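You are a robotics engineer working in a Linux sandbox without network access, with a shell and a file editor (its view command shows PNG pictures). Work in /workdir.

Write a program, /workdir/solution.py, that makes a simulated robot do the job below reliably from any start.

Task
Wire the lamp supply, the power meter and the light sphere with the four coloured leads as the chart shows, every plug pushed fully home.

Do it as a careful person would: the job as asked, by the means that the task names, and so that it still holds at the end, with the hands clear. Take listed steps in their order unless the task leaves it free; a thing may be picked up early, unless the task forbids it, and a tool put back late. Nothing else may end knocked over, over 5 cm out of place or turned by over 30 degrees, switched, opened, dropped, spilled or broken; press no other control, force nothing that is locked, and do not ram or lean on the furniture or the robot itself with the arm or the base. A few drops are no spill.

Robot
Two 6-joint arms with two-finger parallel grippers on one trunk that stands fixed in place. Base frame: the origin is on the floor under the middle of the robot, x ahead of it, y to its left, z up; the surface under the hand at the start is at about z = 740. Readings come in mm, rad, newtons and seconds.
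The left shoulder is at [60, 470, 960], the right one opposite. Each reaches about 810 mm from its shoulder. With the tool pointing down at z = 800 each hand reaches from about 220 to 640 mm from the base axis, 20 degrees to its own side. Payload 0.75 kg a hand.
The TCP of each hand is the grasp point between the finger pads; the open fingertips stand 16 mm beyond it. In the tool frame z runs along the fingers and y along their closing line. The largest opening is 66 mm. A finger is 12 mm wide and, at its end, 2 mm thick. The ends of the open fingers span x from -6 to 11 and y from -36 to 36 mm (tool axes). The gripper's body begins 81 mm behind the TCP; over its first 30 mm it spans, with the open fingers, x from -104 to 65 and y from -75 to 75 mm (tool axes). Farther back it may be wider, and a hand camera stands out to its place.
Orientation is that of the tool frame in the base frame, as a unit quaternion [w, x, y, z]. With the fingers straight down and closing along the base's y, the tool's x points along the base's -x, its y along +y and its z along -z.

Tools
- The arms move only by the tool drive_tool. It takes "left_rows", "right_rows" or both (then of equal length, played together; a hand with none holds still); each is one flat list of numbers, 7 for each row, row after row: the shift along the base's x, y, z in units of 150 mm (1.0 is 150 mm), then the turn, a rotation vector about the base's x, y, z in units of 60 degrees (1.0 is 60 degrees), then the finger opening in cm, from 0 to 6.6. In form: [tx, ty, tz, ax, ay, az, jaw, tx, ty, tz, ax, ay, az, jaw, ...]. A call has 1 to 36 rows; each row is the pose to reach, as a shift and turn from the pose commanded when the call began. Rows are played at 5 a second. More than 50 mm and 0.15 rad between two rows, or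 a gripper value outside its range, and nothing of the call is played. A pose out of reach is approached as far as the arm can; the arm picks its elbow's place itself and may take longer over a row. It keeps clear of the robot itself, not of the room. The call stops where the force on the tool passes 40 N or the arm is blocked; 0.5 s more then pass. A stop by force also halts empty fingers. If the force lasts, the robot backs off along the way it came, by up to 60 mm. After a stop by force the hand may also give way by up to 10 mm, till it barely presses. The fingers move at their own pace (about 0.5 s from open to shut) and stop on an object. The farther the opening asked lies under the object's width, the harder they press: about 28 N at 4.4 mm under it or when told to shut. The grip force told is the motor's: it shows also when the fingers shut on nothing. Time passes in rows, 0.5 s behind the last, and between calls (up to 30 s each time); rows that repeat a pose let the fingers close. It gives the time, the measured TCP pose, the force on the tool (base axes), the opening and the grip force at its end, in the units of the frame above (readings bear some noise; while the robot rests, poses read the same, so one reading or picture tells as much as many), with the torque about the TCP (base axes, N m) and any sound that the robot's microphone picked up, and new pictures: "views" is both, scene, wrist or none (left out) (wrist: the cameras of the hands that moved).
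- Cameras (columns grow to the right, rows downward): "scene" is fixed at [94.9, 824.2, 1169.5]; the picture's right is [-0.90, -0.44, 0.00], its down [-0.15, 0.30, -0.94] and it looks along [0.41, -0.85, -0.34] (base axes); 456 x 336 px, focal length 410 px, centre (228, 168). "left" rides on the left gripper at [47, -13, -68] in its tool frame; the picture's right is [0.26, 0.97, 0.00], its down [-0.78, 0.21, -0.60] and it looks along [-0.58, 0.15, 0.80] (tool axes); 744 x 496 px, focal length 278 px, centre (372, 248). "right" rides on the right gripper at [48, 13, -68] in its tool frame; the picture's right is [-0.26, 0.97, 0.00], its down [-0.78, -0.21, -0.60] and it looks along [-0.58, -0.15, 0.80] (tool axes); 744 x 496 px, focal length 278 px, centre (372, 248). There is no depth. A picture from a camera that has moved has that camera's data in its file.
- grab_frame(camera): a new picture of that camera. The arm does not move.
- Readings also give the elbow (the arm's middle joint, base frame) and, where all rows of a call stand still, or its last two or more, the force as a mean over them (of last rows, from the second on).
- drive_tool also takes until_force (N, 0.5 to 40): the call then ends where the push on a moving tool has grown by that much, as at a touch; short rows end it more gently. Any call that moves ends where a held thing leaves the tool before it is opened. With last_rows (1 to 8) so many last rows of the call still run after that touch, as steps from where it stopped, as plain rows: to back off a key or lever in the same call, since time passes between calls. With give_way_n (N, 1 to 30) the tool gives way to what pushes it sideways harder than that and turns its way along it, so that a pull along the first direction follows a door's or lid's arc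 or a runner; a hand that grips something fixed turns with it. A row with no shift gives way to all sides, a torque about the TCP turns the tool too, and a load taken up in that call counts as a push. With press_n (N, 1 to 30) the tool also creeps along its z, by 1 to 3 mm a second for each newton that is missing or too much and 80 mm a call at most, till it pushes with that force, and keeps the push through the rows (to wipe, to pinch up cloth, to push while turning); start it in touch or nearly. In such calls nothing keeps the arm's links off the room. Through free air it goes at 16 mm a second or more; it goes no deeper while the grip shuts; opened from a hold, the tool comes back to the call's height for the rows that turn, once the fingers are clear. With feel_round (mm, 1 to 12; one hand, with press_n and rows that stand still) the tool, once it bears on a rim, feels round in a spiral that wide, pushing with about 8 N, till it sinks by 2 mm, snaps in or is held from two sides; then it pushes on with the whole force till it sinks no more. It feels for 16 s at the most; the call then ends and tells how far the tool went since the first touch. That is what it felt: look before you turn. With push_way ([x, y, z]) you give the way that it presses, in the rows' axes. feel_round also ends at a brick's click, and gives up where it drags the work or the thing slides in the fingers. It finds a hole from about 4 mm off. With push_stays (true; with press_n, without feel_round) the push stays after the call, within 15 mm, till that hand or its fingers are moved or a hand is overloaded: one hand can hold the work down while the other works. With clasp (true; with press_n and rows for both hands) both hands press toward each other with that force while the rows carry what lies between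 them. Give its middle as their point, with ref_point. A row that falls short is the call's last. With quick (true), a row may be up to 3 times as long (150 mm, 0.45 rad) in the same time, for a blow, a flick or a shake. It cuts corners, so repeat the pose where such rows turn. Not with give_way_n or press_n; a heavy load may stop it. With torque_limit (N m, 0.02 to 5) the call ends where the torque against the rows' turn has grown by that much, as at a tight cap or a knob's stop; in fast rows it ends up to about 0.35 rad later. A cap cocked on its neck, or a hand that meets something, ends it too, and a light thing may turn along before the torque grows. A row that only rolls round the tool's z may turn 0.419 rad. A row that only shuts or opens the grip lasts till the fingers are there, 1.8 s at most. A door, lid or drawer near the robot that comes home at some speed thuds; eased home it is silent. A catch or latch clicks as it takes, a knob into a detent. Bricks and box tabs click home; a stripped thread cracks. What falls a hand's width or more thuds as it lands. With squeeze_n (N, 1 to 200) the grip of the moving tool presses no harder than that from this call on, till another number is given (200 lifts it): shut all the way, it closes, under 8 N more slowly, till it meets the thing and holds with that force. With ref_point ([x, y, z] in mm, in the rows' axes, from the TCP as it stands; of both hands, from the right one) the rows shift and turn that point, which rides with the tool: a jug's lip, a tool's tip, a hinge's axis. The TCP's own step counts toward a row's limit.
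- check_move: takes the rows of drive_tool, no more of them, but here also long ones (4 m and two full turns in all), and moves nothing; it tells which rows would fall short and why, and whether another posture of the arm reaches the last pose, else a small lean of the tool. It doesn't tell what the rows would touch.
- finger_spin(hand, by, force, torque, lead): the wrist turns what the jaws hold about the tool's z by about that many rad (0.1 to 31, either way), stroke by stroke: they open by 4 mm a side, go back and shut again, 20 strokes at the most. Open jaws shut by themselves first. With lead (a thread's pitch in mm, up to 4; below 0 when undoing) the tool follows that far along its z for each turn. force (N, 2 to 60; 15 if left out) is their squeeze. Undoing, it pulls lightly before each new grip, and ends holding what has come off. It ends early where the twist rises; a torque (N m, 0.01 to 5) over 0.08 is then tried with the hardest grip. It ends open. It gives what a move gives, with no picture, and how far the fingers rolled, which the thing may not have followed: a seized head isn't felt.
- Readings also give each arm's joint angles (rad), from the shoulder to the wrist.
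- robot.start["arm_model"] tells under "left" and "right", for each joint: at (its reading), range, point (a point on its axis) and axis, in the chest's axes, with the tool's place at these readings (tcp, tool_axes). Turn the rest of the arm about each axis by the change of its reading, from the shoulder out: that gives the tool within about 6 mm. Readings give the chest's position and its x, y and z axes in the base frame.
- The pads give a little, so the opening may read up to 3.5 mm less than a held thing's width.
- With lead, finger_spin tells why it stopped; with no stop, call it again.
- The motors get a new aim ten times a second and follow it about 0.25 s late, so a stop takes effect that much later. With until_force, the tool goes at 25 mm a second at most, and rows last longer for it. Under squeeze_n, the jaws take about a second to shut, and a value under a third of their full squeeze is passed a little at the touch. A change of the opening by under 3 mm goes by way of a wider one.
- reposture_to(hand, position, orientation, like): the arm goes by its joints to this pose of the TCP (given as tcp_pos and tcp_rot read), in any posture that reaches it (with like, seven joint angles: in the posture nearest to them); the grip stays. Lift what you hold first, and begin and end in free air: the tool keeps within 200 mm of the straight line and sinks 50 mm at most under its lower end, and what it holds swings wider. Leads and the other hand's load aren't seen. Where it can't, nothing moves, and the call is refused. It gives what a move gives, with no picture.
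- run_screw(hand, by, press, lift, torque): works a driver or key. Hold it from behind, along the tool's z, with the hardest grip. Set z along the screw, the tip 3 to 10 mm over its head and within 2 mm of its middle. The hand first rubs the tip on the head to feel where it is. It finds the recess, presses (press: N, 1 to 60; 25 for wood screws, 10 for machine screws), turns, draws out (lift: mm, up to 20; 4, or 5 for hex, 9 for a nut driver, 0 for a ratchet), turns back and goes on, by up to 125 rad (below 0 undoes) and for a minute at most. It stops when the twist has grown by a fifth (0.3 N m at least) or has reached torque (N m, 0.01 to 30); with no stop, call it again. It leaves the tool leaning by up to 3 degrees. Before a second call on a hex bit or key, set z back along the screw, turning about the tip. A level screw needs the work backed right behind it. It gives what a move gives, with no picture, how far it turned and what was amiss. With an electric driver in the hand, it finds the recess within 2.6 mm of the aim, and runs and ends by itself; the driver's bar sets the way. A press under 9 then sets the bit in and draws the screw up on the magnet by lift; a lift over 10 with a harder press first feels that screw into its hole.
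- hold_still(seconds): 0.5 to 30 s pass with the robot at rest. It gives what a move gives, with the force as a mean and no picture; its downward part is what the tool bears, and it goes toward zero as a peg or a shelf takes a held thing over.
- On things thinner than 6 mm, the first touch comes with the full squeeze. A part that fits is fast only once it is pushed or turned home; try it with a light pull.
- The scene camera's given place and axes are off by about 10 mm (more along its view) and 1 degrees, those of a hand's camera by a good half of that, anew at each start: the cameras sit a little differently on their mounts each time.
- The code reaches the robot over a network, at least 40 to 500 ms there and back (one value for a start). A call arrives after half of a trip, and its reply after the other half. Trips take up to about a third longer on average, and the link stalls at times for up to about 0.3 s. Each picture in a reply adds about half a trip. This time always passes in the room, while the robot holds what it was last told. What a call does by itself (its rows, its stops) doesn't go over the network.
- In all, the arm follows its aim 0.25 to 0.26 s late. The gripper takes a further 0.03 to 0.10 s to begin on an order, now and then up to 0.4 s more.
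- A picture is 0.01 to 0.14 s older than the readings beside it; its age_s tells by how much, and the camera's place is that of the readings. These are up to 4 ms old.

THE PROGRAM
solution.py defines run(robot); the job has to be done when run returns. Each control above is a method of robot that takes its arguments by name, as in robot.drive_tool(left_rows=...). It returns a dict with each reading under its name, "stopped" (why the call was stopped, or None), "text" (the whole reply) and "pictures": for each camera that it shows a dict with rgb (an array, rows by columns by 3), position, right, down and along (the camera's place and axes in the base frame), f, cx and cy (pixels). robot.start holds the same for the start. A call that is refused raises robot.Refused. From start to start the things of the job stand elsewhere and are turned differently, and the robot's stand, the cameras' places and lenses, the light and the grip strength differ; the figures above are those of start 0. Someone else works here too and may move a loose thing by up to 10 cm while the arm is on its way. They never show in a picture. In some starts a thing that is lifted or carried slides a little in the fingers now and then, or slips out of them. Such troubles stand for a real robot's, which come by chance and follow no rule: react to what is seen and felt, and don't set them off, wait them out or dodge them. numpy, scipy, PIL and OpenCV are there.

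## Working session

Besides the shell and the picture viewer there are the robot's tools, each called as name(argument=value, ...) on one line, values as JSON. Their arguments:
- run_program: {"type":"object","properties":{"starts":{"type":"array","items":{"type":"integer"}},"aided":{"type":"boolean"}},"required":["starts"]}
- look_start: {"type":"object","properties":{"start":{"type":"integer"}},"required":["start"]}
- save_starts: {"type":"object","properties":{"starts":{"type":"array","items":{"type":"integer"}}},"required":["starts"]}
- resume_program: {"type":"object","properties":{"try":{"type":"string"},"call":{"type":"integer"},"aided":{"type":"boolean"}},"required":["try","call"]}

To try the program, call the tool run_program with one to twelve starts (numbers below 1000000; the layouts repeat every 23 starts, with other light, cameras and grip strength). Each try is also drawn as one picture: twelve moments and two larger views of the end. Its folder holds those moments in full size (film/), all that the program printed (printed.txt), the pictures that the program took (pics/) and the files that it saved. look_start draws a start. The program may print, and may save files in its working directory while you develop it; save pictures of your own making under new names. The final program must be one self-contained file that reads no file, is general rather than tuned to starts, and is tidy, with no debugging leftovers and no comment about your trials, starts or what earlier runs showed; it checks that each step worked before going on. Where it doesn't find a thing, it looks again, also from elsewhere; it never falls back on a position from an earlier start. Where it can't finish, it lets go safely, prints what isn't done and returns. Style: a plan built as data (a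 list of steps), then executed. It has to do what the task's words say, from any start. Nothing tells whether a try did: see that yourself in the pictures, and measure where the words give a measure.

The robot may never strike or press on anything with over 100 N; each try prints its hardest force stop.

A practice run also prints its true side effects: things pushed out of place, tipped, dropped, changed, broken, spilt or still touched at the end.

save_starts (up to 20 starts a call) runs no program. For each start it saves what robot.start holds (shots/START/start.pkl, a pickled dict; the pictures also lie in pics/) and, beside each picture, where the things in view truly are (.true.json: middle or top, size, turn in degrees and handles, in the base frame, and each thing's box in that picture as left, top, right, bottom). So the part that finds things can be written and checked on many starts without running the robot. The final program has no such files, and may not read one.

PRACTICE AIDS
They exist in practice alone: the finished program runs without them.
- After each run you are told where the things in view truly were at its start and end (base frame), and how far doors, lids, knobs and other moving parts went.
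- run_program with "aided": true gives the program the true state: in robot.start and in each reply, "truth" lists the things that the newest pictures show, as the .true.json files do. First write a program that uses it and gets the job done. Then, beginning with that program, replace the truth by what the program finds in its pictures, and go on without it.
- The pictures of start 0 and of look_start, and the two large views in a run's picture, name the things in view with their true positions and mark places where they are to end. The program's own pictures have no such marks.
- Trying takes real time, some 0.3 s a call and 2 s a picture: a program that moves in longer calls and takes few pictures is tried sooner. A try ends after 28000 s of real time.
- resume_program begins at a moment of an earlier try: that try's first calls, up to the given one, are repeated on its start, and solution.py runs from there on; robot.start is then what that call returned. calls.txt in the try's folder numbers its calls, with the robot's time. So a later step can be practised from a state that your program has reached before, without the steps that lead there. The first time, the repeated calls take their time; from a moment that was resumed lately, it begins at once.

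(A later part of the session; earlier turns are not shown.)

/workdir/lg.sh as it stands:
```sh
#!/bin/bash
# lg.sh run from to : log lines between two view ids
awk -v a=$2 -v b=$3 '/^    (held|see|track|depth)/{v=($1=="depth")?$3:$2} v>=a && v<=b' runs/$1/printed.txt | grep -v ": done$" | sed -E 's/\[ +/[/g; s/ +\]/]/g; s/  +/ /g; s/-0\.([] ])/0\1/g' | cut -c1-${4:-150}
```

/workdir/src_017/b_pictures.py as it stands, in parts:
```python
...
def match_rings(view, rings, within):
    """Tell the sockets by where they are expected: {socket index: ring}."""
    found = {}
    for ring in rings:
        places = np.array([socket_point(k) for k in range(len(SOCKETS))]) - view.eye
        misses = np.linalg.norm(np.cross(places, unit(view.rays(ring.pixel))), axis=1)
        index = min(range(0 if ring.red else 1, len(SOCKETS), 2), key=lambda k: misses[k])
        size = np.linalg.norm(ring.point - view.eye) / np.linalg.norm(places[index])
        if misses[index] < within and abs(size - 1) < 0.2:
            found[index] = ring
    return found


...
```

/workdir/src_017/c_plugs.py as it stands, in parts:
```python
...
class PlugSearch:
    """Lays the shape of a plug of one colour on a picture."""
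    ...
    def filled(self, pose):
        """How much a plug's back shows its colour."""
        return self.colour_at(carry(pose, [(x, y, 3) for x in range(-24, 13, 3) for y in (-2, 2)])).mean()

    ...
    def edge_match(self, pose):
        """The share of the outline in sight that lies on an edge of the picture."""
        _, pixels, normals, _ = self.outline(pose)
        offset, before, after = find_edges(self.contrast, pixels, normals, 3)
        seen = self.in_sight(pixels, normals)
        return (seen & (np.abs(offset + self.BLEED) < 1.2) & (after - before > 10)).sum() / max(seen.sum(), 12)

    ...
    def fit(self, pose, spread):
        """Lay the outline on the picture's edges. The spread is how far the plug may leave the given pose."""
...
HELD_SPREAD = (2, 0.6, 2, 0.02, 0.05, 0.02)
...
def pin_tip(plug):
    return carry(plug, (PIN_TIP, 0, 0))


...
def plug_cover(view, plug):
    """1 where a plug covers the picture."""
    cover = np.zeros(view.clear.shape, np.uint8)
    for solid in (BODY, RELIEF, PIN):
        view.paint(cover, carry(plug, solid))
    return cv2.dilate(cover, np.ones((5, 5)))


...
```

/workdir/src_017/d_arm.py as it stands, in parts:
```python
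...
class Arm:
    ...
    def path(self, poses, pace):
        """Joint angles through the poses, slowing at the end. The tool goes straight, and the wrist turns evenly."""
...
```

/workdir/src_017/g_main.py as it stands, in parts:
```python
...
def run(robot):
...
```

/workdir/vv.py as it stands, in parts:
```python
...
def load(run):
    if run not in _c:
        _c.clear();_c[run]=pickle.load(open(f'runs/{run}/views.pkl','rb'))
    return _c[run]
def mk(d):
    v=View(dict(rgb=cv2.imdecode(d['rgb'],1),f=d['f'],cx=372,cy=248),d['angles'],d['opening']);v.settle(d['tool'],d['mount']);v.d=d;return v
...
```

View /workdir/tmp/m.png

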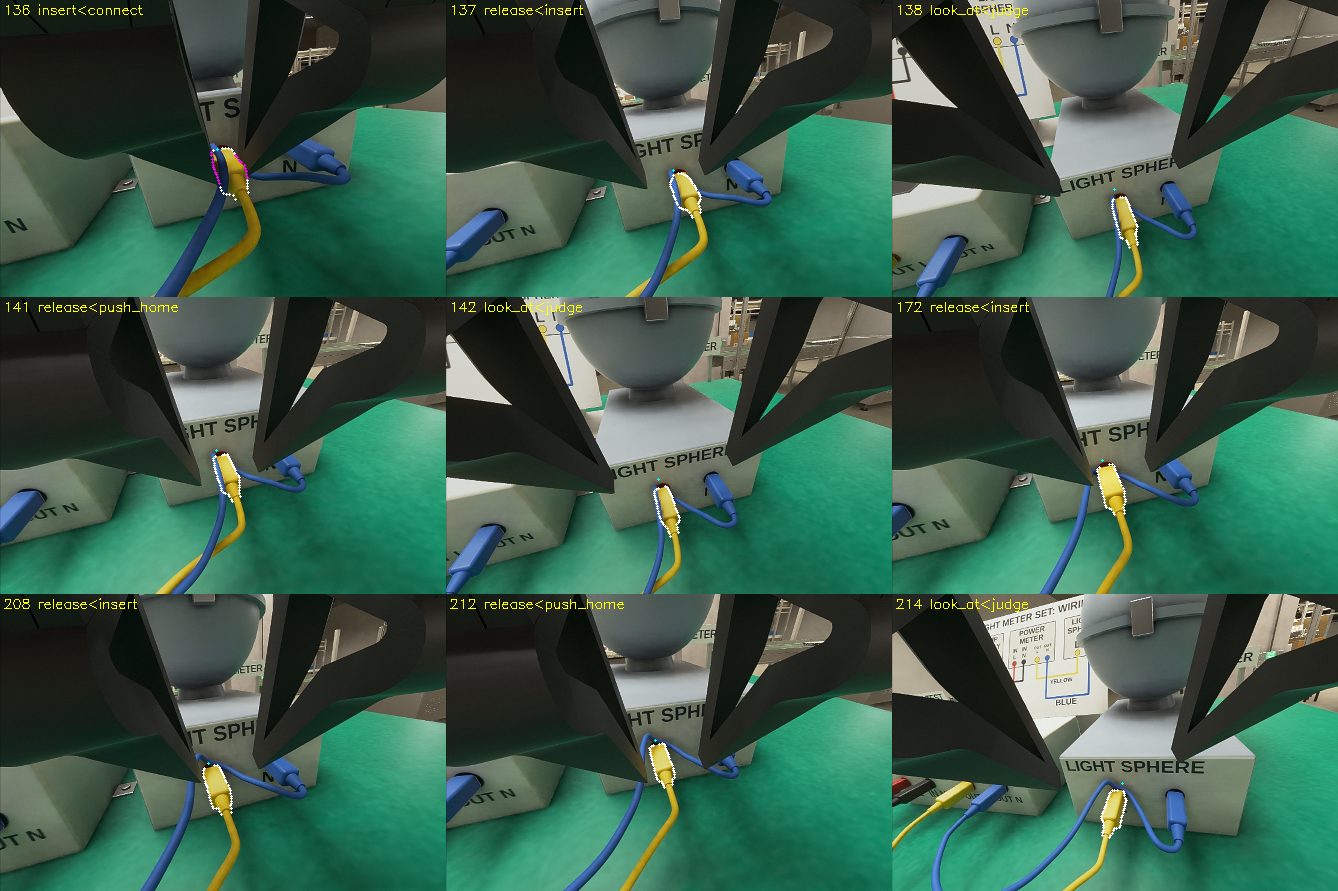

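```bash
cd /workdir && grep -E "ORDER|upper" runs/017_start169/printed.txt; ./lg.sh 017_start169 106 129 130 | grep -v "down err\|hole"; python3 vv.py 017_start169 3 0.6 109 110 112 116 118 122 123 124 125
```

```text
    upper 12 ('red', 'blue') [-225.1  -51.7    0. ] blue
ORDER [7, 5, 3, 1, 0, 2, 4, 6] [-1.  0. -1.  0.  0.  1.  0.  1.] 0(-81,19,6.6 y7 u0 r-0) 2(-66,-111,6.6 y6 u-0 r2) 1(-42,386,6.7 y3 u1 r2) 3(-35,255,6.9 y3 u2 r2) 4(-33,-241,6.9 y-22 u1 r-7) 6(-79,-363,6.7 y-20 u-0 r1) 5(-147,77,7.0 y6 u1 r-11) 7(-131,-52,6.4 y6 u-0 r-1)
ORDER [6] [ 6.  5.  7.  4.  8.  3. 10.  2.] 6(-67,-225,6.7 y-1 u0 r2)
 depth 4 106 16.3
 see 107 look_ yellow(-77,-308,6.9 y-68 u-0 r-9)
 TAKE 6 yellow (-77,-308,6.9 y-68 u-0 r-9) right tilt 35 roll 10 yaw 0.0 cost 2.4 call 257
 see 108 hover yellow(-78,-309,6.7 y-67 u-0 r-1)
 track 109 (-78,-309,6.7 y-67 u0 r-0)
connect sphere L: another lead lies over the yellow plug
 DRAW_OUT 6
 see 110 look_ yellow(-77,-308,6.9 y-68 u0 r-6)
 push [0 0 -1] (0, 0, -2) went [0.2 0.2 -0.4] F [-2.6 -2.4 2.1]
 push [0 0 -1] (0, 0, -2) went [0.3 0.3 -0.5] F [1.3 2.6 8.3]
 push [0 0 -1] (0, 0, -2) went [0 0. 0] F [-0.9 0.2 12.]
 grip 3.0 tips [-115.6 -229.5 0.2] [-5.3 -4.1 13.6]
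 !call 277 {'right hand out of reach, approached as f': "row 1 (row 1: the arm can't take that pose from this posture; short by 0.
 DRAWN (-105,-220,6.5 y-77 u-0 r0)
 see 112 look_ yellow(-65,-275,6.8 y-67 u1 r-6)
 TAKE 6 yellow (-65,-275,6.8 y-67 u1 r-6) right tilt 35 roll 0 yaw 0.0 cost 2.1 call 280
 see 113 hover yellow(-66,-273,8.9 y-67 u-4 r-3)
 track 114 (-65,-275,7.5 y-67 u-2 r0)
 track 115 (-66,-276,6.6 y-66 u0 r2)
 track 116 (-65,-276,6.5 y-66 u0 r1)
 over 117 [0. 0. 49.4]
 over 118 [0. 26.4 57.7]
 GRIP 11.8 33.1
 ENTER 6 right [0. 0.] call 293
 held 119 m0.94 slip [-1.8 -0.1 -0.9 0.1 -0.2] pads [-4.1 0.1 0.6] up 1.2 tip [-53.1 -286.9 76.5]
 held 120 m0.93 slip [-0.2 0. 0.2 0.3 0.] pads [-3.8 0.1 0.4] up 0.1 tip [-15.1 -212.9 41.9]
 held 121 m0.71 slip [-0.4 0.1 0.2 0.1 0.] pads [-3.6 0. 0.3] up 0.4 tip [-4.5 -221.9 47.3]
 held 122 m0.80 slip [-0.1 0. 0.1 0.1 0.] pads [-3.6 0. 0.3] up 0.4 tip [-3.1 -226.7 44.1]
 held 123 m0.73 slip [-0.2 0.1 0.1 0. 0.2] pads [-3.5 0 0.2] up 0.3 tip [-4.9 -225. 46.7]
 held 124 m0.80 slip [0.1 0 -0.1 0.1 -0.1] pads [-3.7 0. 0.3] up 0.5 tip [-3.8 -225.3 42.4]
 held 125 m0.87 slip [0. 0 0. 0. 0.1] pads [-3.7 0.1 0.3] up 0.1 tip [-3.3 -225.3 45.9]
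 held 126 m0.80 slip [0.1 0. 0 0.2 0] pads [-3.8 0. 0.4] up 0.4 tip [-3.9 -224.8 43.3]
 held 127 m0.80 slip [0. 0. 0 0.1 -0.2] pads [-3.7 0. 0.4] up 0.4 tip [-4.2 -224.8 45.2]
 held 128 m0.93 slip [0 0 0. -0.1 -0.1] pads [-3.7 0. 0.3] up 0.4 tip [2.2 -224.9 45.2]
 push [5.3 0. 0.] (2, 0, 0) went [4.3 0.4 -0.4] F [-9.9 -5.2 3.8]
 held 129 m0.86 slip [-0.1 0.1 0. 0.2 -0.1] pads [-3.6 0 0.3] up 0.2 tip [6.7 -224.4 45.3]
 push [11.3 0. 0.] [8.6 -0.8 1.] went [8.1 0.8 -1.4] F [-26.7 -9.1 8.5]
```

View /workdir/tmp/m.png

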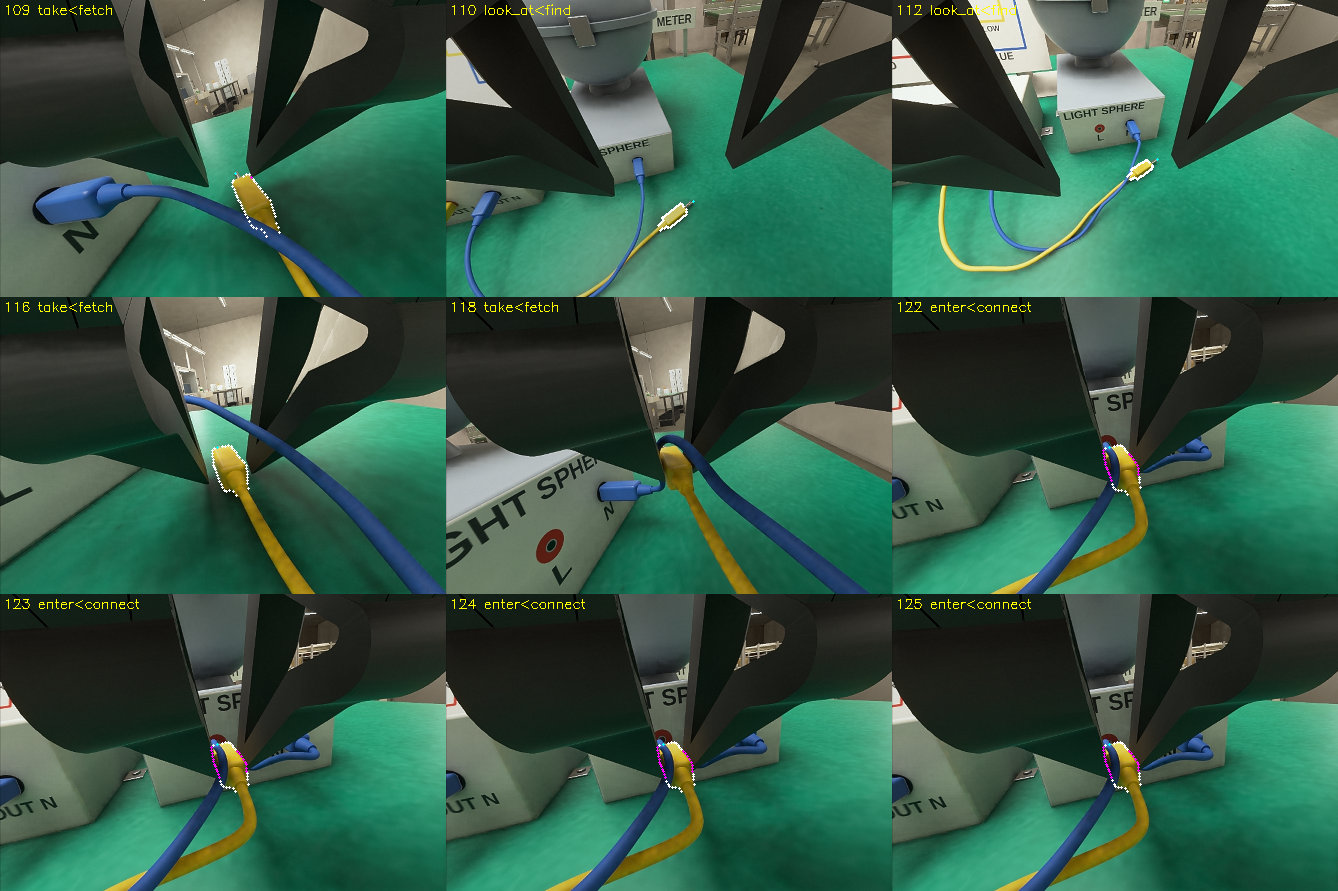

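```bash
cd /workdir && ./lg.sh 017_start169 145 203 130 | grep  "TAKE\|over\|ENTER\|DRAW"; python3 vv.py 017_start169 3 0.6 145 150 156 158 162 194 197 199 224
```

```text
 TAKE 6 yellow (-42,-225,6.9 y-20 u1 r-12) right tilt 35 roll 0 yaw 0.0 cost 1.2 call 375
 see 146 hover yellow(-30,-240,6.2 y-28 u1 r-22)
 see 147 hover yellow(-41,-230,21.2 y-21 u28 r31)
 TAKE 6 yellow (-41,-230,21.2 y-21 u28 r31) right tilt 29 roll 0 yaw 0.0 cost 1.6 call 380
 see 148 hover yellow(-25,-241,8.1 y-26 u5 r25)
 DRAW_OUT 6
 DRAWN (-93,-175,6.5 y-45 u-0 r0)
 TAKE 6 yellow (-72,-146,6.9 y18 u1 r3) right tilt 29 roll 0 yaw 0.0 cost 1.3 call 399
 see 151 hover yellow(-73,-145,7.4 y18 u-1 r1)
 over 156 [0. 11.4 0.]
 ENTER 6 right [0.6 0.] call 412
 TAKE 6 yellow (-67,-225,6.7 y-1 u0 r2) right tilt 35 roll 0 yaw 0.0 cost 1.2 call 515
 see 193 hover yellow(-67,-225,7.0 y-0 u0 r0)
 over 196 [0. 0. 17.3]
 over 197 [0. 112.2 0.]
 ENTER 6 right [0. 0.] call 526
```

View /workdir/tmp/m.png

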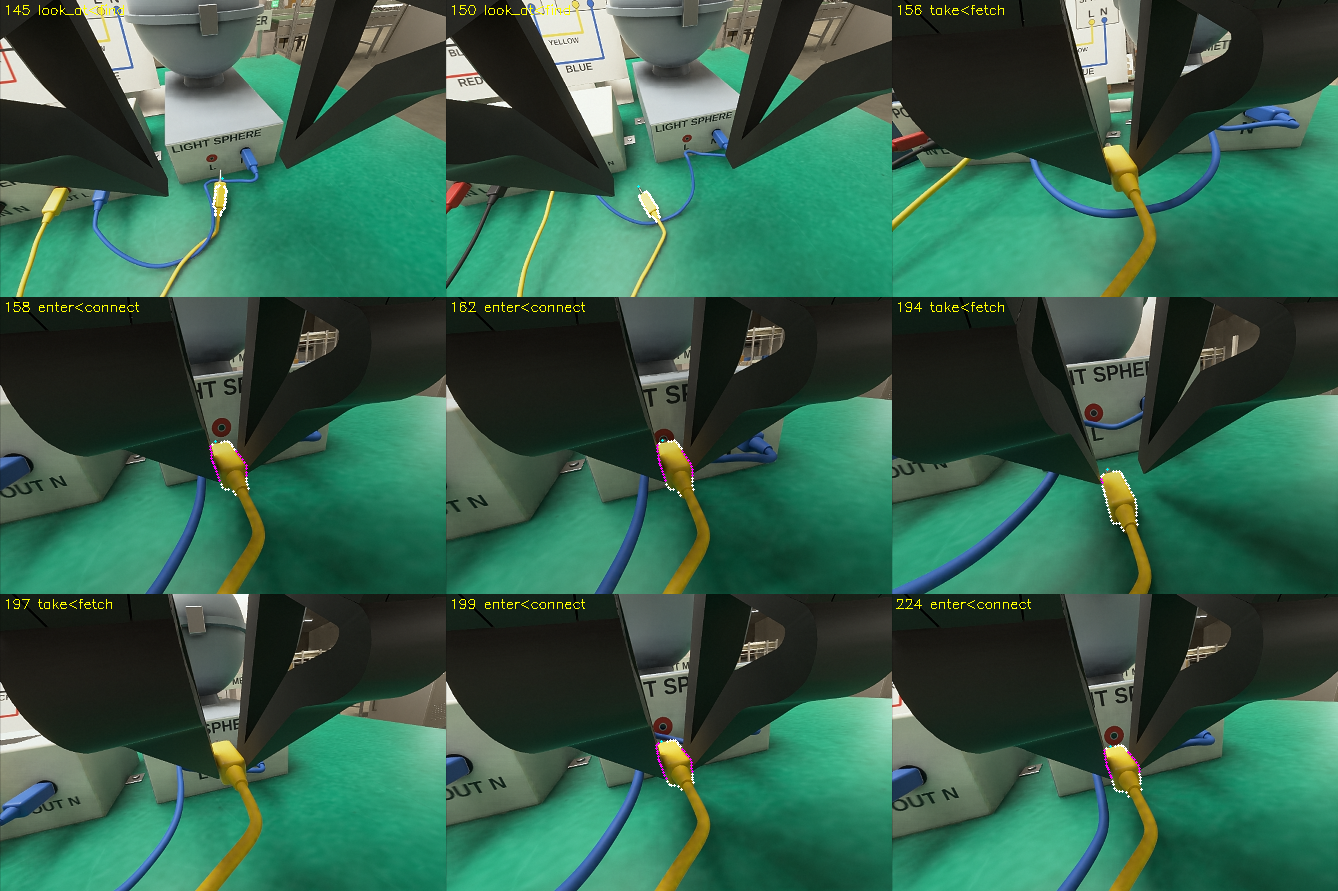

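```bash
cd /workdir && ./lg.sh 017_start166 56 66 170; python3 vv.py 017_start166 3 0.6 45 51 60 61 62 63; echo; ./lg.sh 017_start161 84 90 150 | grep -v "hole\|down"; echo;  ./lg.sh 017_start167 80 87 150 | grep -v "hole\|down"
```

```text
 held 56 m0.83 slip [-0.9 -0.1 2.5 -0.2 -2.3] pads [-1.2 -0.2 -0.8] up 4.1 tip [13.9 35.3 49.5]
 push [2 0 0] [-2.3 4.8 2.6] went [1. 0 0.3] F [-23.2 11.4 3.8]
 held 57 m0.76 slip [-0.2 -0.2 0.8 0. -1.1] pads [-1. 0. -1.6] up 5.0 tip [13.7 34.9 51.1]
 push [2 0 0] [-1.3 2.7 1.3] went [0.6 0.1 0.1] F [-21.4 8. 4.3]
 held 58 m0.76 slip [0.1 0. -0.3 0.2 -0.3] pads [-1.1 0 -1.3] up 5.3 tip [14. 34.8 51.]
 push [2 0 0] [2.5 -0.7 1.8] went [2.8 0.4 0.1] F [-22.8 8.1 0.6]
 held 59 m0.80 slip [0.5 -0.1 -1.8 1. 1.2] pads [-1.6 0.1 0.3] up 3.7 tip [17.4 34.8 48.3]
 push [2 0 0] [3.1 -0.6 -1.9] went [1.7 0. 0.1] F [-28.7 12.2 3.5]
 held 60 m0.76 slip [0.4 0.2 -1.1 0.6 0.3] pads [-2. -0.1 1.3] up 3.4 tip [19.3 35.3 47.1]
 !call 147 stopped in row 4 (left hand): the arm was blocked; the commanded pose is now the 
 push [2 0 0] [-0.8 3.5 1.] went [0.3 -1.2 0] F [5.6 -8.4 4.2]
 depth 3 61 17.5
 PUSH_HOME 3
 down err [0.3 2.1 -0.4] tips 35.5 F [-4.5 8.4 0.9]
 down err [0.2 2.2 -0.4] tips 36.0 F [-5.2 9.2 1.8]
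 grip 6.5 tips [-42.1 35.1 35.8] [-4.9 7.9 2.2]
 push [3 0 0] [13.3 -1.3 0.4] went [0.5 -0.1 -0.1] F [-20.4 13.1 2.8]
 push [2 0 0] [-0.2 3.9 1.] went [0. 0.1 0.] F [-21.4 10.3 3.8]
 push [2 0 0] [0.8 1.1 2.] went [0.1 -0.1 0.] F [-26.1 13.6 2.8]
 push [2 0 0] [-1.9 4.4 1.] went [0 0. -0.2] F [-22.3 3.1 4.6]
 push [2 0 0] [3.9 -6.1 2.8] went [0. -0.7 0.3] F [-31.6 16.3 1.6]
 !call 162 stopped in row 5 (left hand): the arm was blocked; the commanded pose is now the 
 push [2 0 0] [-3.4 7.1 -0.2] went [-0.2 -1. -0.3] F [-29.6 14.6 2.]
 depth 3 62 17.1
 see 63 look_ black(-50,292,6.9 y49 u-1 r4)
connect supply N: the black plug lies where no hand can take it
 DRAW_OUT 1
 down err [2.1 0.8 2.5] tips 13.9 F [0.6 -0.3 2.6]
 down err [2.2 -1.2 2.8] tips 1.7 F [-3.1 4.2 2.9]
 down err [3.3 -1.6 3.3] tips 1.8 F [-3.6 3.3 2.2]
 push [0 0 -1] (0, 0, -2) went [0.5 -0.7 -0.7] F [-1.6 0.4 4.7]
 push [0 0 -1] (0, 0, -2) went [0.1 -0.2 -0.1] F [-4.6 4.5 10.]
 grip 2.9 tips [-112.9 217.6 0.8] [-6.1 4.3 13.7]
 DRAWN (-73,221,6.5 y83 u-0 r0)
 see 65 look_ black(-72,222,6.9 y72 u0 r5)
 TAKE 1 black (-72,222,6.9 y72 u0 r5) left tilt 23 roll 0 yaw 0.0 cost 0.4 call 183
 see 66 hover black(-73,223,6.0 y72 u1 r2)
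 down err [-1.2 4.9 -5.] tips 8.1 F [-2.2 2.4 2.2]

 held 84 m0.75 slip [0.2 0 0 0.1 -0.5] pads [-7. 0.3 2.2] up 0.2 tip [20.1 -274.2 44.6]
 push [2 0 0] [-3.5 -3. 0.8] went [0. -0.3 0.2] F [-26.4 -0.2 4.9]
 held 85 m0.82 slip [-0.6 0. 0 -0.1 -1.4] pads [-6.3 0.4 2.3] up 1.4 tip [19.6 -273.8 45.2]
 push [2 0 0] [0.2 2.1 2.5] went [-0.2 0.2 0.2] F [-31.6 -6.2 4.1]
 held 86 m0.88 slip [0.2 0. 0. 0. 0] pads [-6.5 0.3 2.3] up 1.1 tip [20.1 -273.7 44.9]
 push [2 0 0] [-3. -3.9 1.7] went [-0.2 -0.1 -0.1] F [-33.5 -2.9 7.1]
 held 87 m0.88 slip [0. 0 0.1 0. -0.4] pads [-6.4 0.4 2.2] up 1.4 tip [20. -274. 44.9]
 push [2 0 0] [-2.9 -0.6 4.7] went [-0.3 0.1 0.4] F [-32.1 -3.6 0.5]
 held 88 m0.83 slip [-0.5 0.2 0.4 0.1 0] pads [-5.9 0.2 1.9] up 0.8 tip [19.6 -273.5 45.]
 depth 7 89 18.7
 PUSH_HOME 7
 grip 11.6 tips [-40.9 -276.3 36.4] [-5.7 -3.2 1.7]
 push [3 0 0] [11.2 0. -0.2] went [0.5 0.4 -0.2] F [-18.5 -4.3 2.]
 push [2 0 0] [0.4 -1.1 0.1] went [0.1 0.5 -0.7] F [-22.1 -4. 4.3]
 push [2 0 0] [-1.2 -0.8 2.4] went [0.1 0.1 -0.2] F [-24.1 -4.5 2.6]
 push [2 0 0] [-1.2 -1.3 0.7] went [0.3 0.1 -0.3] F [-27.6 -5.4 5.9]
 push [2 0 0] [-2.7 -2.2 4.] went [0.3 0 0] F [-27.2 -4. 2.5]
 push [2 0 0] [-0.3 -0.8 0.6] went [1.3 0.2 -0.5] F [-30.3 -5. 4.8]
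 push [2 0 0] [-1.4 -1.8 2.9] went [0.6 0 0.3] F [-30. -3.5 2.6]
 depth 7 90 17.3
 TAKE 2 red (-102,19,7.0 y-3 u0 r-2) left tilt 23 roll 0 yaw 0.0 cost 0.4 call 247

 held 80 m1.00 slip [-0.3 0.1 0.3 -0.1 0.6] pads [-1. 0 -0.3] up -0.9 tip [17.6 -85.5 45.4]
 push [2 0 0] [0.2 -0.5 1.7] went [-0.3 0 0.4] F [-24.5 -6.8 5.3]
 held 81 m1.00 slip [-0.2 0. 0.1 0.1 0.2] pads [-1. -0.1 -0.3] up -1.3 tip [17.6 -85.2 45.5]
 push [2 0 0] [0.2 -1.5 3.5] went [-0.3 -0.4 0.1] F [-28.9 -6.3 3.9]
 held 82 m0.95 slip [-0.2 0.1 0.2 -0.1 0.4] pads [-0.8 -0.1 -0.4] up -1.7 tip [17.6 -85.5 45.2]
 push [2 0 0] [-2.2 -1. 2.1] went [-0.4 -0.3 0.2] F [-33.4 -9.8 2.6]
 held 83 m0.95 slip [0.2 -0.1 -0.2 -0.2 -0.3] pads [-1.1 0. -0.1] up -1.3 tip [17.9 -85.7 45.2]
 push [2 0 0] [-4.7 -4.5 0.8] went [-0.3 -0.1 0.1] F [-32.5 -7.4 5.5]
 held 84 m0.95 slip [0.1 0 -0.1 0. -0.4] pads [-1.2 0. 0] up -1.2 tip [18.1 -85.5 45.1]
 push [2 0 0] [-1.8 -2.1 3.7] went [-0.4 -0.5 0.3] F [-34. -7. 1.9]
 held 85 m0.90 slip [-0.2 0. 0.1 0.1 -0.2] pads [-1. 0 -0.2] up -1.4 tip [18. -85.6 45.]
 depth 5 86 18.0
 PUSH_HOME 5
 grip 11.8 tips [-41. -86.4 35.6] [-4.1 -3. 2.1]
 push [3 0 0] [14.5 1.8 0.7] went [0.8 0.7 -0.2] F [-21.7 -8.2 1.]
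 push [2 0 0] [-1.1 -3.4 -0.4] went [0.2 0 -0.3] F [-23.1 -6.2 2.6]
 push [2 0 0] [-0.5 -1.4 1.2] went [0.2 0.2 -0.5] F [-27.7 -7. 4.2]
 push [2 0 0] [-3.1 -2.2 2.8] went [0.1 0.1 -0.1] F [-25.8 -5.1 3.3]
 push [2 0 0] [0.8 -0.3 1.9] went [0.1 0.1 0.1] F [-28.6 -7. 2.7]
 push [2 0 0] [0 -2.2 1.3] went [1.8 -0.3 0.2] F [-27.6 -4.8 2.4]
 push [2 0 0] [3. 0 1.] went [4.4 -0.4 1.4] F [-30.9 -5.9 -0.4]
 depth 5 87 17.8
 TAKE 4 yellow (-102,-239,6.5 y-6 u-0 r2) right tilt 23 roll -10 yaw 0.0 cost 0.9 call 230
```

View /workdir/tmp/m.png

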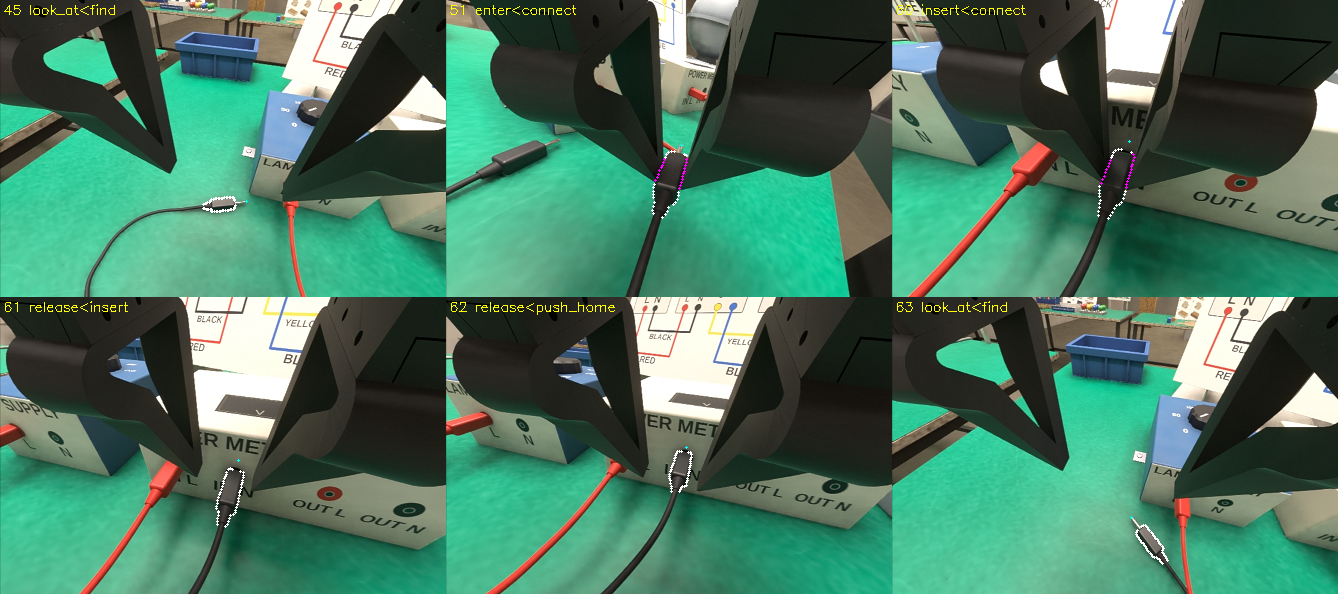

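```bash
cd /workdir && for a in "161 49 54" "161 110 115" "162 41 46" "168 15 20" "172 56 61" "163 54 60"; do set -- $a; echo "=== $1"; ./lg.sh 017_start$1 $2 $3 140 | grep -v "hole\|^ see"; done
```

```text
=== 161
 track 49 (-162,-43,6.7 y-34 u0 r2)
 down err [-0.3 2.8 1.4] tips 4.3 F [-1.5 -4.3 3.1]
 track 50 (-162,-43,6.7 y-34 u0 r2)
 over 51 [0. 0. 5.5]
 GRIP 11.8 33.2
 ENTER 5 right [0.3 0.] call 130
 held 52 m1.00 slip [-0.6 0.1 1.4 -0.3 -3.7] pads [-3.3 -0.2 2.2] up 4.2 tip [-148.7 -49. 44.7]
 held 53 m1.00 slip [0.9 0.3 -1.2 1. -22.8] pads [-2.5 -0.4 4.8] up 21.7 tip [-19.8 -72.4 53.]
connect meter OUT N: the blue plug sits badly in the fingers
 LAY (-70,-85,6.5 y0 u-0 r0) call 134
 TAKE 5 blue (-61,-93,6.6 y-14 u0 r-6) right tilt 23 roll 10 yaw 0.0 cost 0.9 call 140
=== 161
 track 110 (-39,247,9.0 y-20 u-2 r14)
 down err [0.6 0.8 0.9] tips 0.8 F [-2.3 1.3 4.9]
 track 111 False
 over 112 [11.5 0. 0.]
 GRIP 12.0 33.2
 ENTER 3 left [1.3 0.] call 298
 held 113 m1.00 slip [6.4 0.4 -2.1 -0.7 -2.7] pads [-7.2 -0.3 2.2] up -0.4 tip [-21.9 246.1 45.]
 held 114 NONE
connect meter IN N: the black plug is not properly in the fingers
 LAY (-70,185,6.5 y0 u-0 r0) call 302
=== 162
 down err [0.1 3.6 -3.] tips 9.7 F [-2.1 2.1 3.5]
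 track 42 (-86,-39,8.6 y-76 u-0 r-35)
 down err [2.6 0.3 0.] tips 4.5 F [-5.3 5.3 3.3]
 track 43 (-86,-38,9.4 y-81 u-2 r40)
 down err [4. 2.8 -0.5] tips 1.2 F [-7.2 7.2 3.9]
 track 44 (-86,-35,10.0 y-81 u-3 r37)
 down err [2.7 0.2 -1.5] tips 3.5 F [-2.7 2.5 1.8]
 track 45 (-86,-36,9.1 y-81 u-2 r39)
 over 46 [0. 18.2 44.5]
 over 47 [0. 0. 49.]
 GRIP 16.1 33.3
 ENTER 2 left [0.9 0.] call 110
connect meter IN L: the red plug is not properly in the fingers
 LAY (-140,85,6.5 y0 u-0 r0) call 111
=== 168
 track 15 (-30,143,7.1 y-2 u-0 r-2)
 down err [0.1 0.7 -0.6] tips 4.8 F [-4.7 3.5 3.9]
 track 16 (-30,143,6.5 y-2 u0 r-2)
 down err [-0.1 3. -1.] tips 1.3 F [-5.6 4.4 2.7]
 track 17 (-30,143,6.6 y-2 u0 r-1)
 GRIP 11.9 29.8
 ENTER 0 left [0.8 8.] call 42
 held 19 m1.00 slip [1.9 -0.1 -1.4 -0.1 -19.4] pads [-1.8 0.1 2.9] up 18.8 tip [-19.2 146.1 51.9]
connect supply L: the red plug sits badly in the fingers
 LAY (-105,215,6.5 y0 u-0 r0) call 43
 TAKE 0 red (-103,219,7.4 y21 u0 r-0) left tilt 23 roll 0 yaw 0.0 cost 0.6 call 49
=== 172
 track 56 (-101,175,3.5 y22 u1 r-2)
 down err [-0.2 1.1 -3.] tips 0.4 F [-3.8 -7.4 2.8]
 track 57 (-99,175,3.5 y21 u1 r-1)
 down err [2.8 0.1 -1.] tips 0.9 F [-2.1 -5.5 3.2]
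 track 58 (-99,175,3.5 y21 u2 r0)
 GRIP 12.1 33.3
 ENTER 3 right [1. 0.] call 142
 held 60 m0.83 slip [0.9 -0.6 0.2 -1.2 -0.4] pads [-0.6 0.4 5.7] up 1.1 tip [-87.3 177.5 30.7]
connect meter IN N: the black plug sits badly in the fingers
 LAY (-105,35,6.5 y0 u-0 r0) call 143
 TAKE 3 black (-104,34,6.9 y-29 u1 r2) right tilt 23 roll 0 yaw 0.0 cost 0.5 call 149
=== 163
 held 54 m0.57 slip [1.8 0.5 0.1 0.4 0.2] pads [-2.8 -0.5 3.] up 0.6 tip [-9.2 137.9 44.4]
 held 55 m0.71 slip [0.7 0.1 -0.2 0.3 -0.7] pads [-3.5 -0.6 3.2] up 0.8 tip [-16.2 28.3 32.9]
 held 56 m0.67 slip [0.1 0. -0.1 0.2 -0.7] pads [-3.2 -0.6 3.2] up 0.7 tip [-5.4 35.5 45.2]
 held 57 m0.62 slip [0.2 0.1 -0.4 0.2 0.7] pads [-3.4 -0.6 3.5] up -0.7 tip [4. 35.3 43.8]
 push [3.6 0. 0.] (2, 0, 0) went [5.4 0.5 -0.3] F [-7.1 7.8 3.7]
 held 58 m0.52 slip [1. 0.2 -0.7 0.2 0.5] pads [-4.3 -0.7 4.] up -1.2 tip [9. 36.1 43.2]
 push [9. 0. 0.] [9.8 1.9 2.5] went [8.9 -0.2 -0.7] F [-16.8 7.8 1.]
 held 59 m0.73 slip [-10.4 -0.7 4.8 -0.8 -2.4] pads [6.1 0 -1.1] up 1.3 tip [6.7 34.8 49.3]
connect meter IN N: the black plug jams in the mouth of meter IN N
 LAY (-105,35,6.5 y0 u-0 r0) call 140
 TAKE 3 black (-110,33,6.9 y-7 u0 r-1) left tilt 23 roll 0 yaw 0.0 cost 0.4 call 147
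```

```bash
cd /workdir && cat vv.py; cat > vv2.py <<'EOF'
"vv2.py cols scale box run:id ... -> tmp/m.png (crops)"
import sys,subprocess,cv2,numpy as np
cols,scale=int(sys.argv[1]),float(sys.argv[2]);x0,y0,x1,y1=map(int,sys.argv[3].split(','))
T=[]
for a in sys.argv[4:]:
    r,i=a.split(':')
    subprocess.run(['python3','vv.py',r,'1',str(scale),i],check=True)
    im=cv2.imread('tmp/m.png')[int(y0*scale):int(y1*scale),int(x0*scale):int(x1*scale)].copy()
    cv2.putText(im,a.replace('start',''),(2,12),0,0.45,(0,255,255),1);T.append(im)
while len(T)%cols:T.append(T[0]*0)
cv2.imwrite('tmp/m.png',np.vstack([np.hstack(T[i:i+cols]) for i in range(0,len(T),cols)]))
EOF
python3 vv2.py 4 1.5 270,190,480,390 017_start161:113 017_start161:114 017_start163:54 017_start163:58 017_start163:59 017_start162:46 017_start162:47 017_start172:60
```

```text
import pickle,sys
from lib import *
np.set_printoptions(precision=1,suppress=True,linewidth=200)
_c={}
def load(run):
    if run not in _c:
        _c.clear();_c[run]=pickle.load(open(f'runs/{run}/views.pkl','rb'))
    return _c[run]
def mk(d):
    v=View(dict(rgb=cv2.imdecode(d['rgb'],1),f=d['f'],cx=372,cy=248),d['angles'],d['opening']);v.settle(d['tool'],d['mount']);v.d=d;return v
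def draw(v,poses=(),sc=1,centre=None,size=None,label='',pts=()):
    im=v.rgb.astype(np.uint8)
    c=np.array([371.5,247.5]) if centre is None else np.array(centre);W,H=size or (int(744*sc),int(496*sc))
    A=np.array([[-sc,0,W/2+sc*c[0]],[0,-sc,H/2+sc*c[1]]]);im=cv2.warpAffine(im,A,(W,H),flags=cv2.INTER_CUBIC)
    dot=lambda u,col:cv2.circle(im,tuple(np.round(A@np.r_[u,1]).astype(int)),1,col,-1)
    for p in poses:
        for u in v.project(carry(p,plug_outline(v,p)[0])): dot(u,(255,255,255) if v.sees(u) else (255,0,255))
        dot(v.project(carry(p,[PIN_TIP,0,0])),(0,255,255))
    for u in pts: dot(u,(255,255,0))
    cv2.putText(im,label,(3,14),0,0.45,(255,255,0),1);return im
def sheet(ims,cols,out='tmp/m.png'):
    ims=list(ims)
    while len(ims)%cols: ims.append(ims[0]*0)
    cv2.imwrite(out,np.vstack([np.hstack(ims[i:i+cols]) for i in range(0,len(ims),cols)])[...,::-1])
if __name__=='__main__':
    # vv.py run cols scale ids...   scale>1: crop round the fingertips
    D=load(sys.argv[1]);sc=float(sys.argv[3]);ims=[]
    for i in sys.argv[4:]:
        if '_start' in i: D=load(i);continue
        d=D[int(i)];v=mk(d)
        ims.append(draw(v,[d['plug']] if 'plug' in d else d.get('plugs',[]),sc,*((v.project(carry(v.tool,[-2,0,12])),(int(150*sc),int(170*sc))) if sc>1 else (None,None)),label=f"{i} {d['tag']}"))
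    sheet(ims,int(sys.argv[2]))Traceback (most recent call last):
  File "/workdir/vv2.py", line 9, in <module>
    cv2.putText(im,a.replace('start',''),(2,12),0,0.45,(0,255,255),1);T.append(im)
    ~~~~~~~~~~~^^^^^^^^^^^^^^^^^^^^^^^^^^^^^^^^^^^^^^^^^^^^^^^^^^^^^^
cv2.error: OpenCV(4.12.0) :-1: error: (-5:Bad argument) in function 'putText'
> Overload resolution failed:
>  - Layout of the output array img is incompatible with cv::Mat
>  - Expected Ptr<cv::UMat> for argument 'img'
```

View /workdir/tmp/m.png

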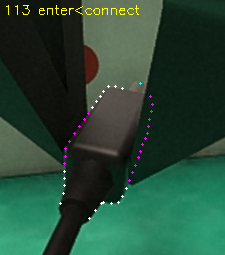

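```bash
cd /workdir && rm vv2.py; python3 vv.py 017_start161 4 2 113 114 017_start163 54 58 59 017_start162 46 47 017_start172 60
```

```text
(no output)
```

View /workdir/tmp/m.png

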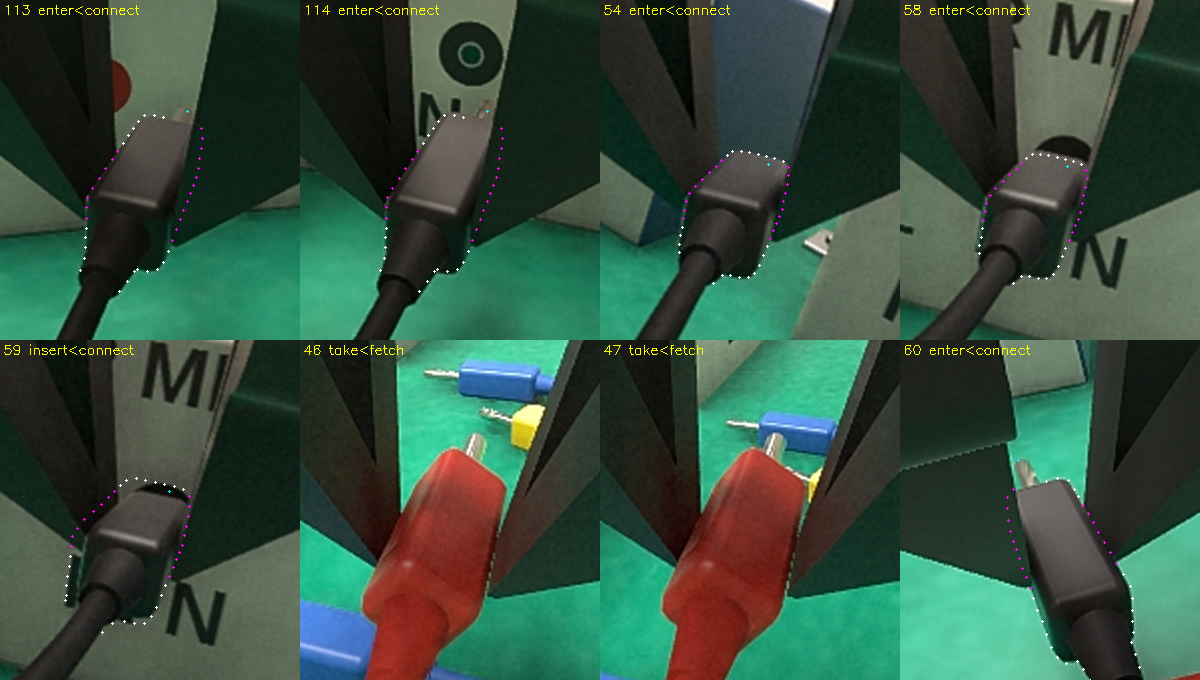

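```bash
cd /workdir && cat > t16.py <<'EOF'
from vv import *
import glob,os
from multiprocessing import Pool
def detail(v):
    g=np.log(v.rgb.mean(2)+10)
    return cv2.GaussianBlur(g,(0,0),1.2)-cv2.GaussianBlur(g,(0,0),3)
def one(run):
    D=load(run);out=[];last=None
    for i,d in enumerate(D):
        if 'plug' not in d: last=None;continue
        if d['colour']!='black': continue
        v=mk(d);s=PlugSearch(v,'black',v.clear)
        p=s.fit(d['expected'],HELD_SPREAD)
        inner=(cv2.erode(plug_cover(v,d['expected']),np.ones((15,15)))*v.clear)>0
        a=detail(v)
        c=np.nan if last is None else np.corrcoef(a[inner],last[inner])[0,1]
        last=a
        slip=np.linalg.norm(pin_tip(d['plug'])-pin_tip(d['expected']))
        out.append((run,i,s.edge_match(p),s.filled(p),s.edge_match(d['plug']),s.filled(d['plug']),c,slip))
    return out
if __name__=='__main__':
    runs=[os.path.basename(r) for p in ('013','014','016','017') for r in sorted(glob.glob(f'runs/{p}_*'))]
    R=sum(Pool(8).map(one,runs),[]);pickle.dump(R,open('tmp/t16.pkl','wb'))
    A=np.array([r[2:] for r in R]);np.set_printoptions(precision=2)
    print(len(R));print(np.nanpercentile(A,[0,1,5,25,50,95,100],axis=0))
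    for r in R:
        if r[4]<0.6 or r[5]<0.68 or r[6]<0.75 or (r[7]>1.5 and r[6]==r[6]): print(r[0],r[1],np.array(r[2:]))
EOF
nproc; python3 t16.py
```

```text
2
569
[[ 0.23  0.55  0.47  0.53  0.24  0.  ]
 [ 0.56  0.65  0.63  0.67  0.41  0.07]
 [ 0.68  0.78  0.7   0.78  0.77  0.12]
 [ 0.79  0.91  0.8   0.91  0.92  0.33]
 [ 0.86  0.96  0.86  0.96  0.95  0.64]
 [ 1.    1.    1.    1.    0.99  3.67]
 [ 1.    1.    1.    1.    1.   14.39]]
013_start116 36 [0.86 0.98 0.86 0.98 0.96 3.14]
013_start116 62 [0.71 0.98 0.71 0.98 0.94 3.59]
013_start117 19 [0.92 0.99 0.92 0.99 0.92 1.81]
013_start117 53 [0.74 0.87 0.74 0.87 0.98 1.51]
013_start117 55 [0.68 0.85 0.68 0.85 1.   2.1 ]
013_start117 56 [0.78 0.87 0.78 0.87 0.99 2.39]
013_start117 58 [0.65 0.76 0.65 0.76 1.   2.32]
013_start119 24 [0.82 0.99 0.82 0.99 0.95 2.71]
013_start119 67 [0.82 0.98 0.82 0.98 0.89 3.67]
013_start121 18 [0.92 0.88 0.92 0.88 0.39 1.95]
013_start121 24 [0.73 1.   0.73 1.   0.92 3.12]
013_start121 25 [0.73 1.   0.73 1.   0.96 2.45]
013_start121 68 [0.23 1.   0.68 1.   0.26 5.91]
013_start121 75 [0.86 0.98 0.86 0.98 0.74 0.46]
013_start121 78 [0.82 0.98 0.82 0.98 0.89 1.55]
013_start121 80 [0.82 0.97 0.82 0.97 0.89 1.51]
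013_start121 81 [0.91 0.97 0.91 0.97 0.52 3.27]
013_start123 50 [0.95 0.99 0.95 0.99 0.86 4.08]
013_start123 60 [1.   0.97 1.   0.97 0.75 0.86]
013_start123 64 [0.82 0.94 0.82 0.94 0.89 2.95]
013_start126 25 [0.68 1.   0.68 1.   0.95 2.6 ]
013_start129 61 [0.88 0.95 0.88 0.95 0.9  1.76]
013_start132 25 [0.73 0.92 0.73 0.92 0.98 2.62]
013_start132 66 [0.75 0.84 0.75 0.84 0.83 1.75]
013_start133 106 [0.95 0.62 0.95 0.62 0.9  0.97]
013_start134 58 [0.75 0.99 0.75 0.99 0.6  0.87]
013_start134 61 [0.7  0.99 0.7  0.99 0.94 3.47]
013_start134 82 [0.74 0.95 0.74 0.95 0.98 2.9 ]
013_start135 55 [0.95 0.95 0.95 0.95 0.88 3.67]
013_start135 69 [0.62 1.   0.62 1.   0.94 3.25]
013_start137 103 [0.83 0.99 0.83 0.99 0.92 3.54]
013_start137 104 [0.67 1.   0.67 1.   0.96 2.22]
013_start137 120 [0.67 1.   0.67 1.   0.93 2.51]
013_start137 143 [0.75 0.98 0.75 0.98 0.9  2.54]
013_start137 144 [0.71 1.   0.71 1.   0.94 1.6 ]
013_start137 145 [0.7  1.   0.7  1.   0.85 1.69]
014_start138 85 [0.92 0.66 0.92 0.66 0.81 0.42]
014_start138 86 [0.92 0.59 0.92 0.59 0.96 0.26]
014_start138 90 [0.81 0.99 0.81 0.99 0.91 3.59]
014_start138 104 [0.92 0.94 0.92 0.94 0.92 1.75]
014_start141 102 [0.74 0.99 0.74 0.99 0.92 1.92]
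014_start141 110 [0.95 0.91 0.95 0.91 0.73 1.18]
014_start141 116 [0.76 0.98 0.86 0.98 0.86 7.46]
014_start143 50 [1.   0.95 1.   0.95 0.53 0.16]
014_start143 54 [0.71 0.93 0.71 0.93 0.89 2.72]
014_start143 55 [0.75 0.94 0.75 0.94 0.95 3.4 ]
014_start143 72 [0.68 0.89 0.68 0.89 0.9  3.15]
014_start143 73 [0.77 0.9  0.77 0.9  0.97 2.47]
014_start145 57 [0.77 0.99 0.77 0.99 0.9  3.43]
014_start145 58 [0.78 1.   0.78 1.   0.97 1.68]
014_start145 140 [0.78 0.77 0.78 0.77 0.5  1.26]
014_start145 146 [0.79 0.99 0.79 0.99 0.96 2.89]
014_start147 86 [0.71 0.99 0.71 0.99 0.92 3.25]
014_start147 99 [0.68 0.99 0.68 0.99 0.94 3.04]
014_start148 82 [0.73 1.   0.73 1.   0.9  2.04]
014_start148 85 [0.7  1.   0.7  1.   0.83 3.91]
014_start148 112 [0.81 1.   0.81 1.   0.9  2.21]
014_start148 113 [0.71 1.   0.71 1.   0.85 2.41]
014_start148 114 [0.9  1.   0.9  1.   0.94 1.65]
014_start150 122 [0.91 0.8  0.91 0.8  0.47 1.38]
014_start151 154 [0.75 1.   0.75 1.   0.92 3.45]
014_start152 74 [0.9  0.95 0.9  0.95 0.74 0.39]
014_start152 78 [0.7  0.96 0.7  0.96 0.93 2.32]
014_start152 79 [0.86 0.95 0.86 0.95 0.86 2.12]
014_start152 80 [0.65 0.97 0.65 0.97 0.92 1.85]
014_start152 83 [0.7  0.95 0.7  0.95 0.91 2.86]
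014_start152 84 [0.67 0.99 0.67 0.99 0.63 2.12]
014_start152 100 [0.75 0.93 0.75 0.93 0.95 1.57]
014_start152 103 [0.75 0.91 0.75 0.91 0.95 2.4 ]
014_start152 104 [0.85 0.94 0.85 0.94 0.94 2.12]
014_start152 106 [0.8  0.93 0.8  0.93 0.95 1.66]
014_start152 107 [0.89 0.97 0.89 0.97 0.93 2.39]
014_start152 108 [0.8  0.96 0.8  0.96 0.93 2.94]
014_start152 109 [0.8  0.95 0.8  0.95 0.9  1.83]
014_start152 111 [0.74 0.93 0.84 0.99 0.95 6.88]
014_start153 32 [0.73 1.   0.73 1.   0.96 2.41]
014_start153 70 [0.7  1.   0.7  1.   0.93 2.94]
014_start153 71 [0.65 1.   0.65 1.   0.99 1.64]
014_start154 44 [0.82 0.99 0.82 0.99 0.93 3.81]
014_start154 72 [ 0.57  0.62  0.83  0.72  0.24 14.39]
014_start154 84 [0.73 1.   0.73 1.   0.93 3.28]
014_start159 23 [0.81 1.   0.81 1.   0.97 2.95]
014_start159 90 [0.75 1.   0.75 1.   0.97 3.27]
014_start159 91 [0.77 1.   0.77 1.   0.99 2.18]
016_start151 150 [0.82 0.95 0.82 0.95 0.93 2.71]
016_start154 109 [0.83 0.89 0.83 0.89 0.39 2.14]
017_start161 114 [0.85 0.55 0.47 0.53 0.27 0.  ]
017_start161 142 [0.76 0.96 0.76 0.96 0.96 2.4 ]
017_start162 33 [0.96 0.76 0.96 0.76 0.68 0.64]
017_start162 36 [0.8  0.65 0.8  0.65 0.9  0.72]
017_start162 37 [0.76 0.88 0.76 0.88 0.93 2.23]
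017_start162 38 [0.81 0.98 0.81 0.98 0.87 3.27]
017_start162 74 [0.88 0.98 0.88 0.98 0.85 3.02]
017_start163 54 [0.57 0.81 0.57 0.81  nan 1.88]
017_start163 57 [0.62 0.65 0.62 0.65 0.98 0.87]
017_start163 58 [0.52 0.68 0.52 0.68 0.98 1.41]
017_start163 59 [ 0.58  0.86  0.73  0.74  0.97 12.16]
017_start164 107 [0.89 0.78 0.89 0.78 0.95 1.91]
017_start164 108 [0.85 0.99 0.85 0.99 0.91 4.26]
017_start164 124 [0.91 0.93 0.91 0.93 0.96 1.77]
017_start164 125 [0.79 0.99 0.79 0.99 0.9  4.06]
017_start166 52 [1.   0.98 1.   0.98 0.73 0.33]
017_start166 55 [0.83 1.   0.83 1.   0.97 1.95]
017_start166 56 [0.83 1.   0.83 1.   0.91 3.93]
017_start166 57 [0.76 0.99 0.76 0.99 0.99 1.52]
017_start166 59 [0.8  1.   0.8  1.   0.91 2.56]
017_start166 73 [0.87 0.9  0.87 0.9  0.42 2.03]
017_start166 77 [0.77 1.   0.77 1.   0.92 3.09]
017_start167 22 [0.8  1.   0.8  1.   0.98 1.53]
017_start167 23 [0.71 1.   0.71 1.   0.95 2.53]
017_start167 66 [0.73 1.   0.73 1.   0.91 2.18]
017_start167 67 [0.75 0.98 0.75 0.98 0.8  2.44]
017_start168 40 [0.91 0.88 0.91 0.88 0.97 1.94]
017_start168 41 [1.   0.91 1.   0.91 0.96 1.58]
017_start168 46 [0.77 1.   0.77 1.   0.96 3.31]
017_start168 124 [0.77 1.   0.77 1.   0.94 3.37]
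017_start169 43 [0.9  0.81 0.9  0.81 0.95 1.98]
017_start169 44 [0.9  0.87 0.9  0.87 0.94 2.01]
017_start169 62 [0.75 0.96 0.75 0.96 0.96 1.59]
017_start170 98 [0.72 1.   0.72 1.   0.92 1.76]
017_start170 99 [0.92 1.   0.92 1.   0.98 2.79]
017_start170 112 [0.75 0.99 0.75 0.99 0.94 3.64]
017_start171 97 [0.7  1.   0.7  1.   0.97 3.52]
017_start172 49 [0.73 0.97 0.73 0.97 0.96 2.15]
017_start172 50 [0.64 1.   0.64 1.   0.99 2.02]
017_start172 70 [0.89 0.74 0.89 0.74 0.69 1.06]
017_start172 76 [0.89 0.97 0.89 0.97 0.95 2.25]
```

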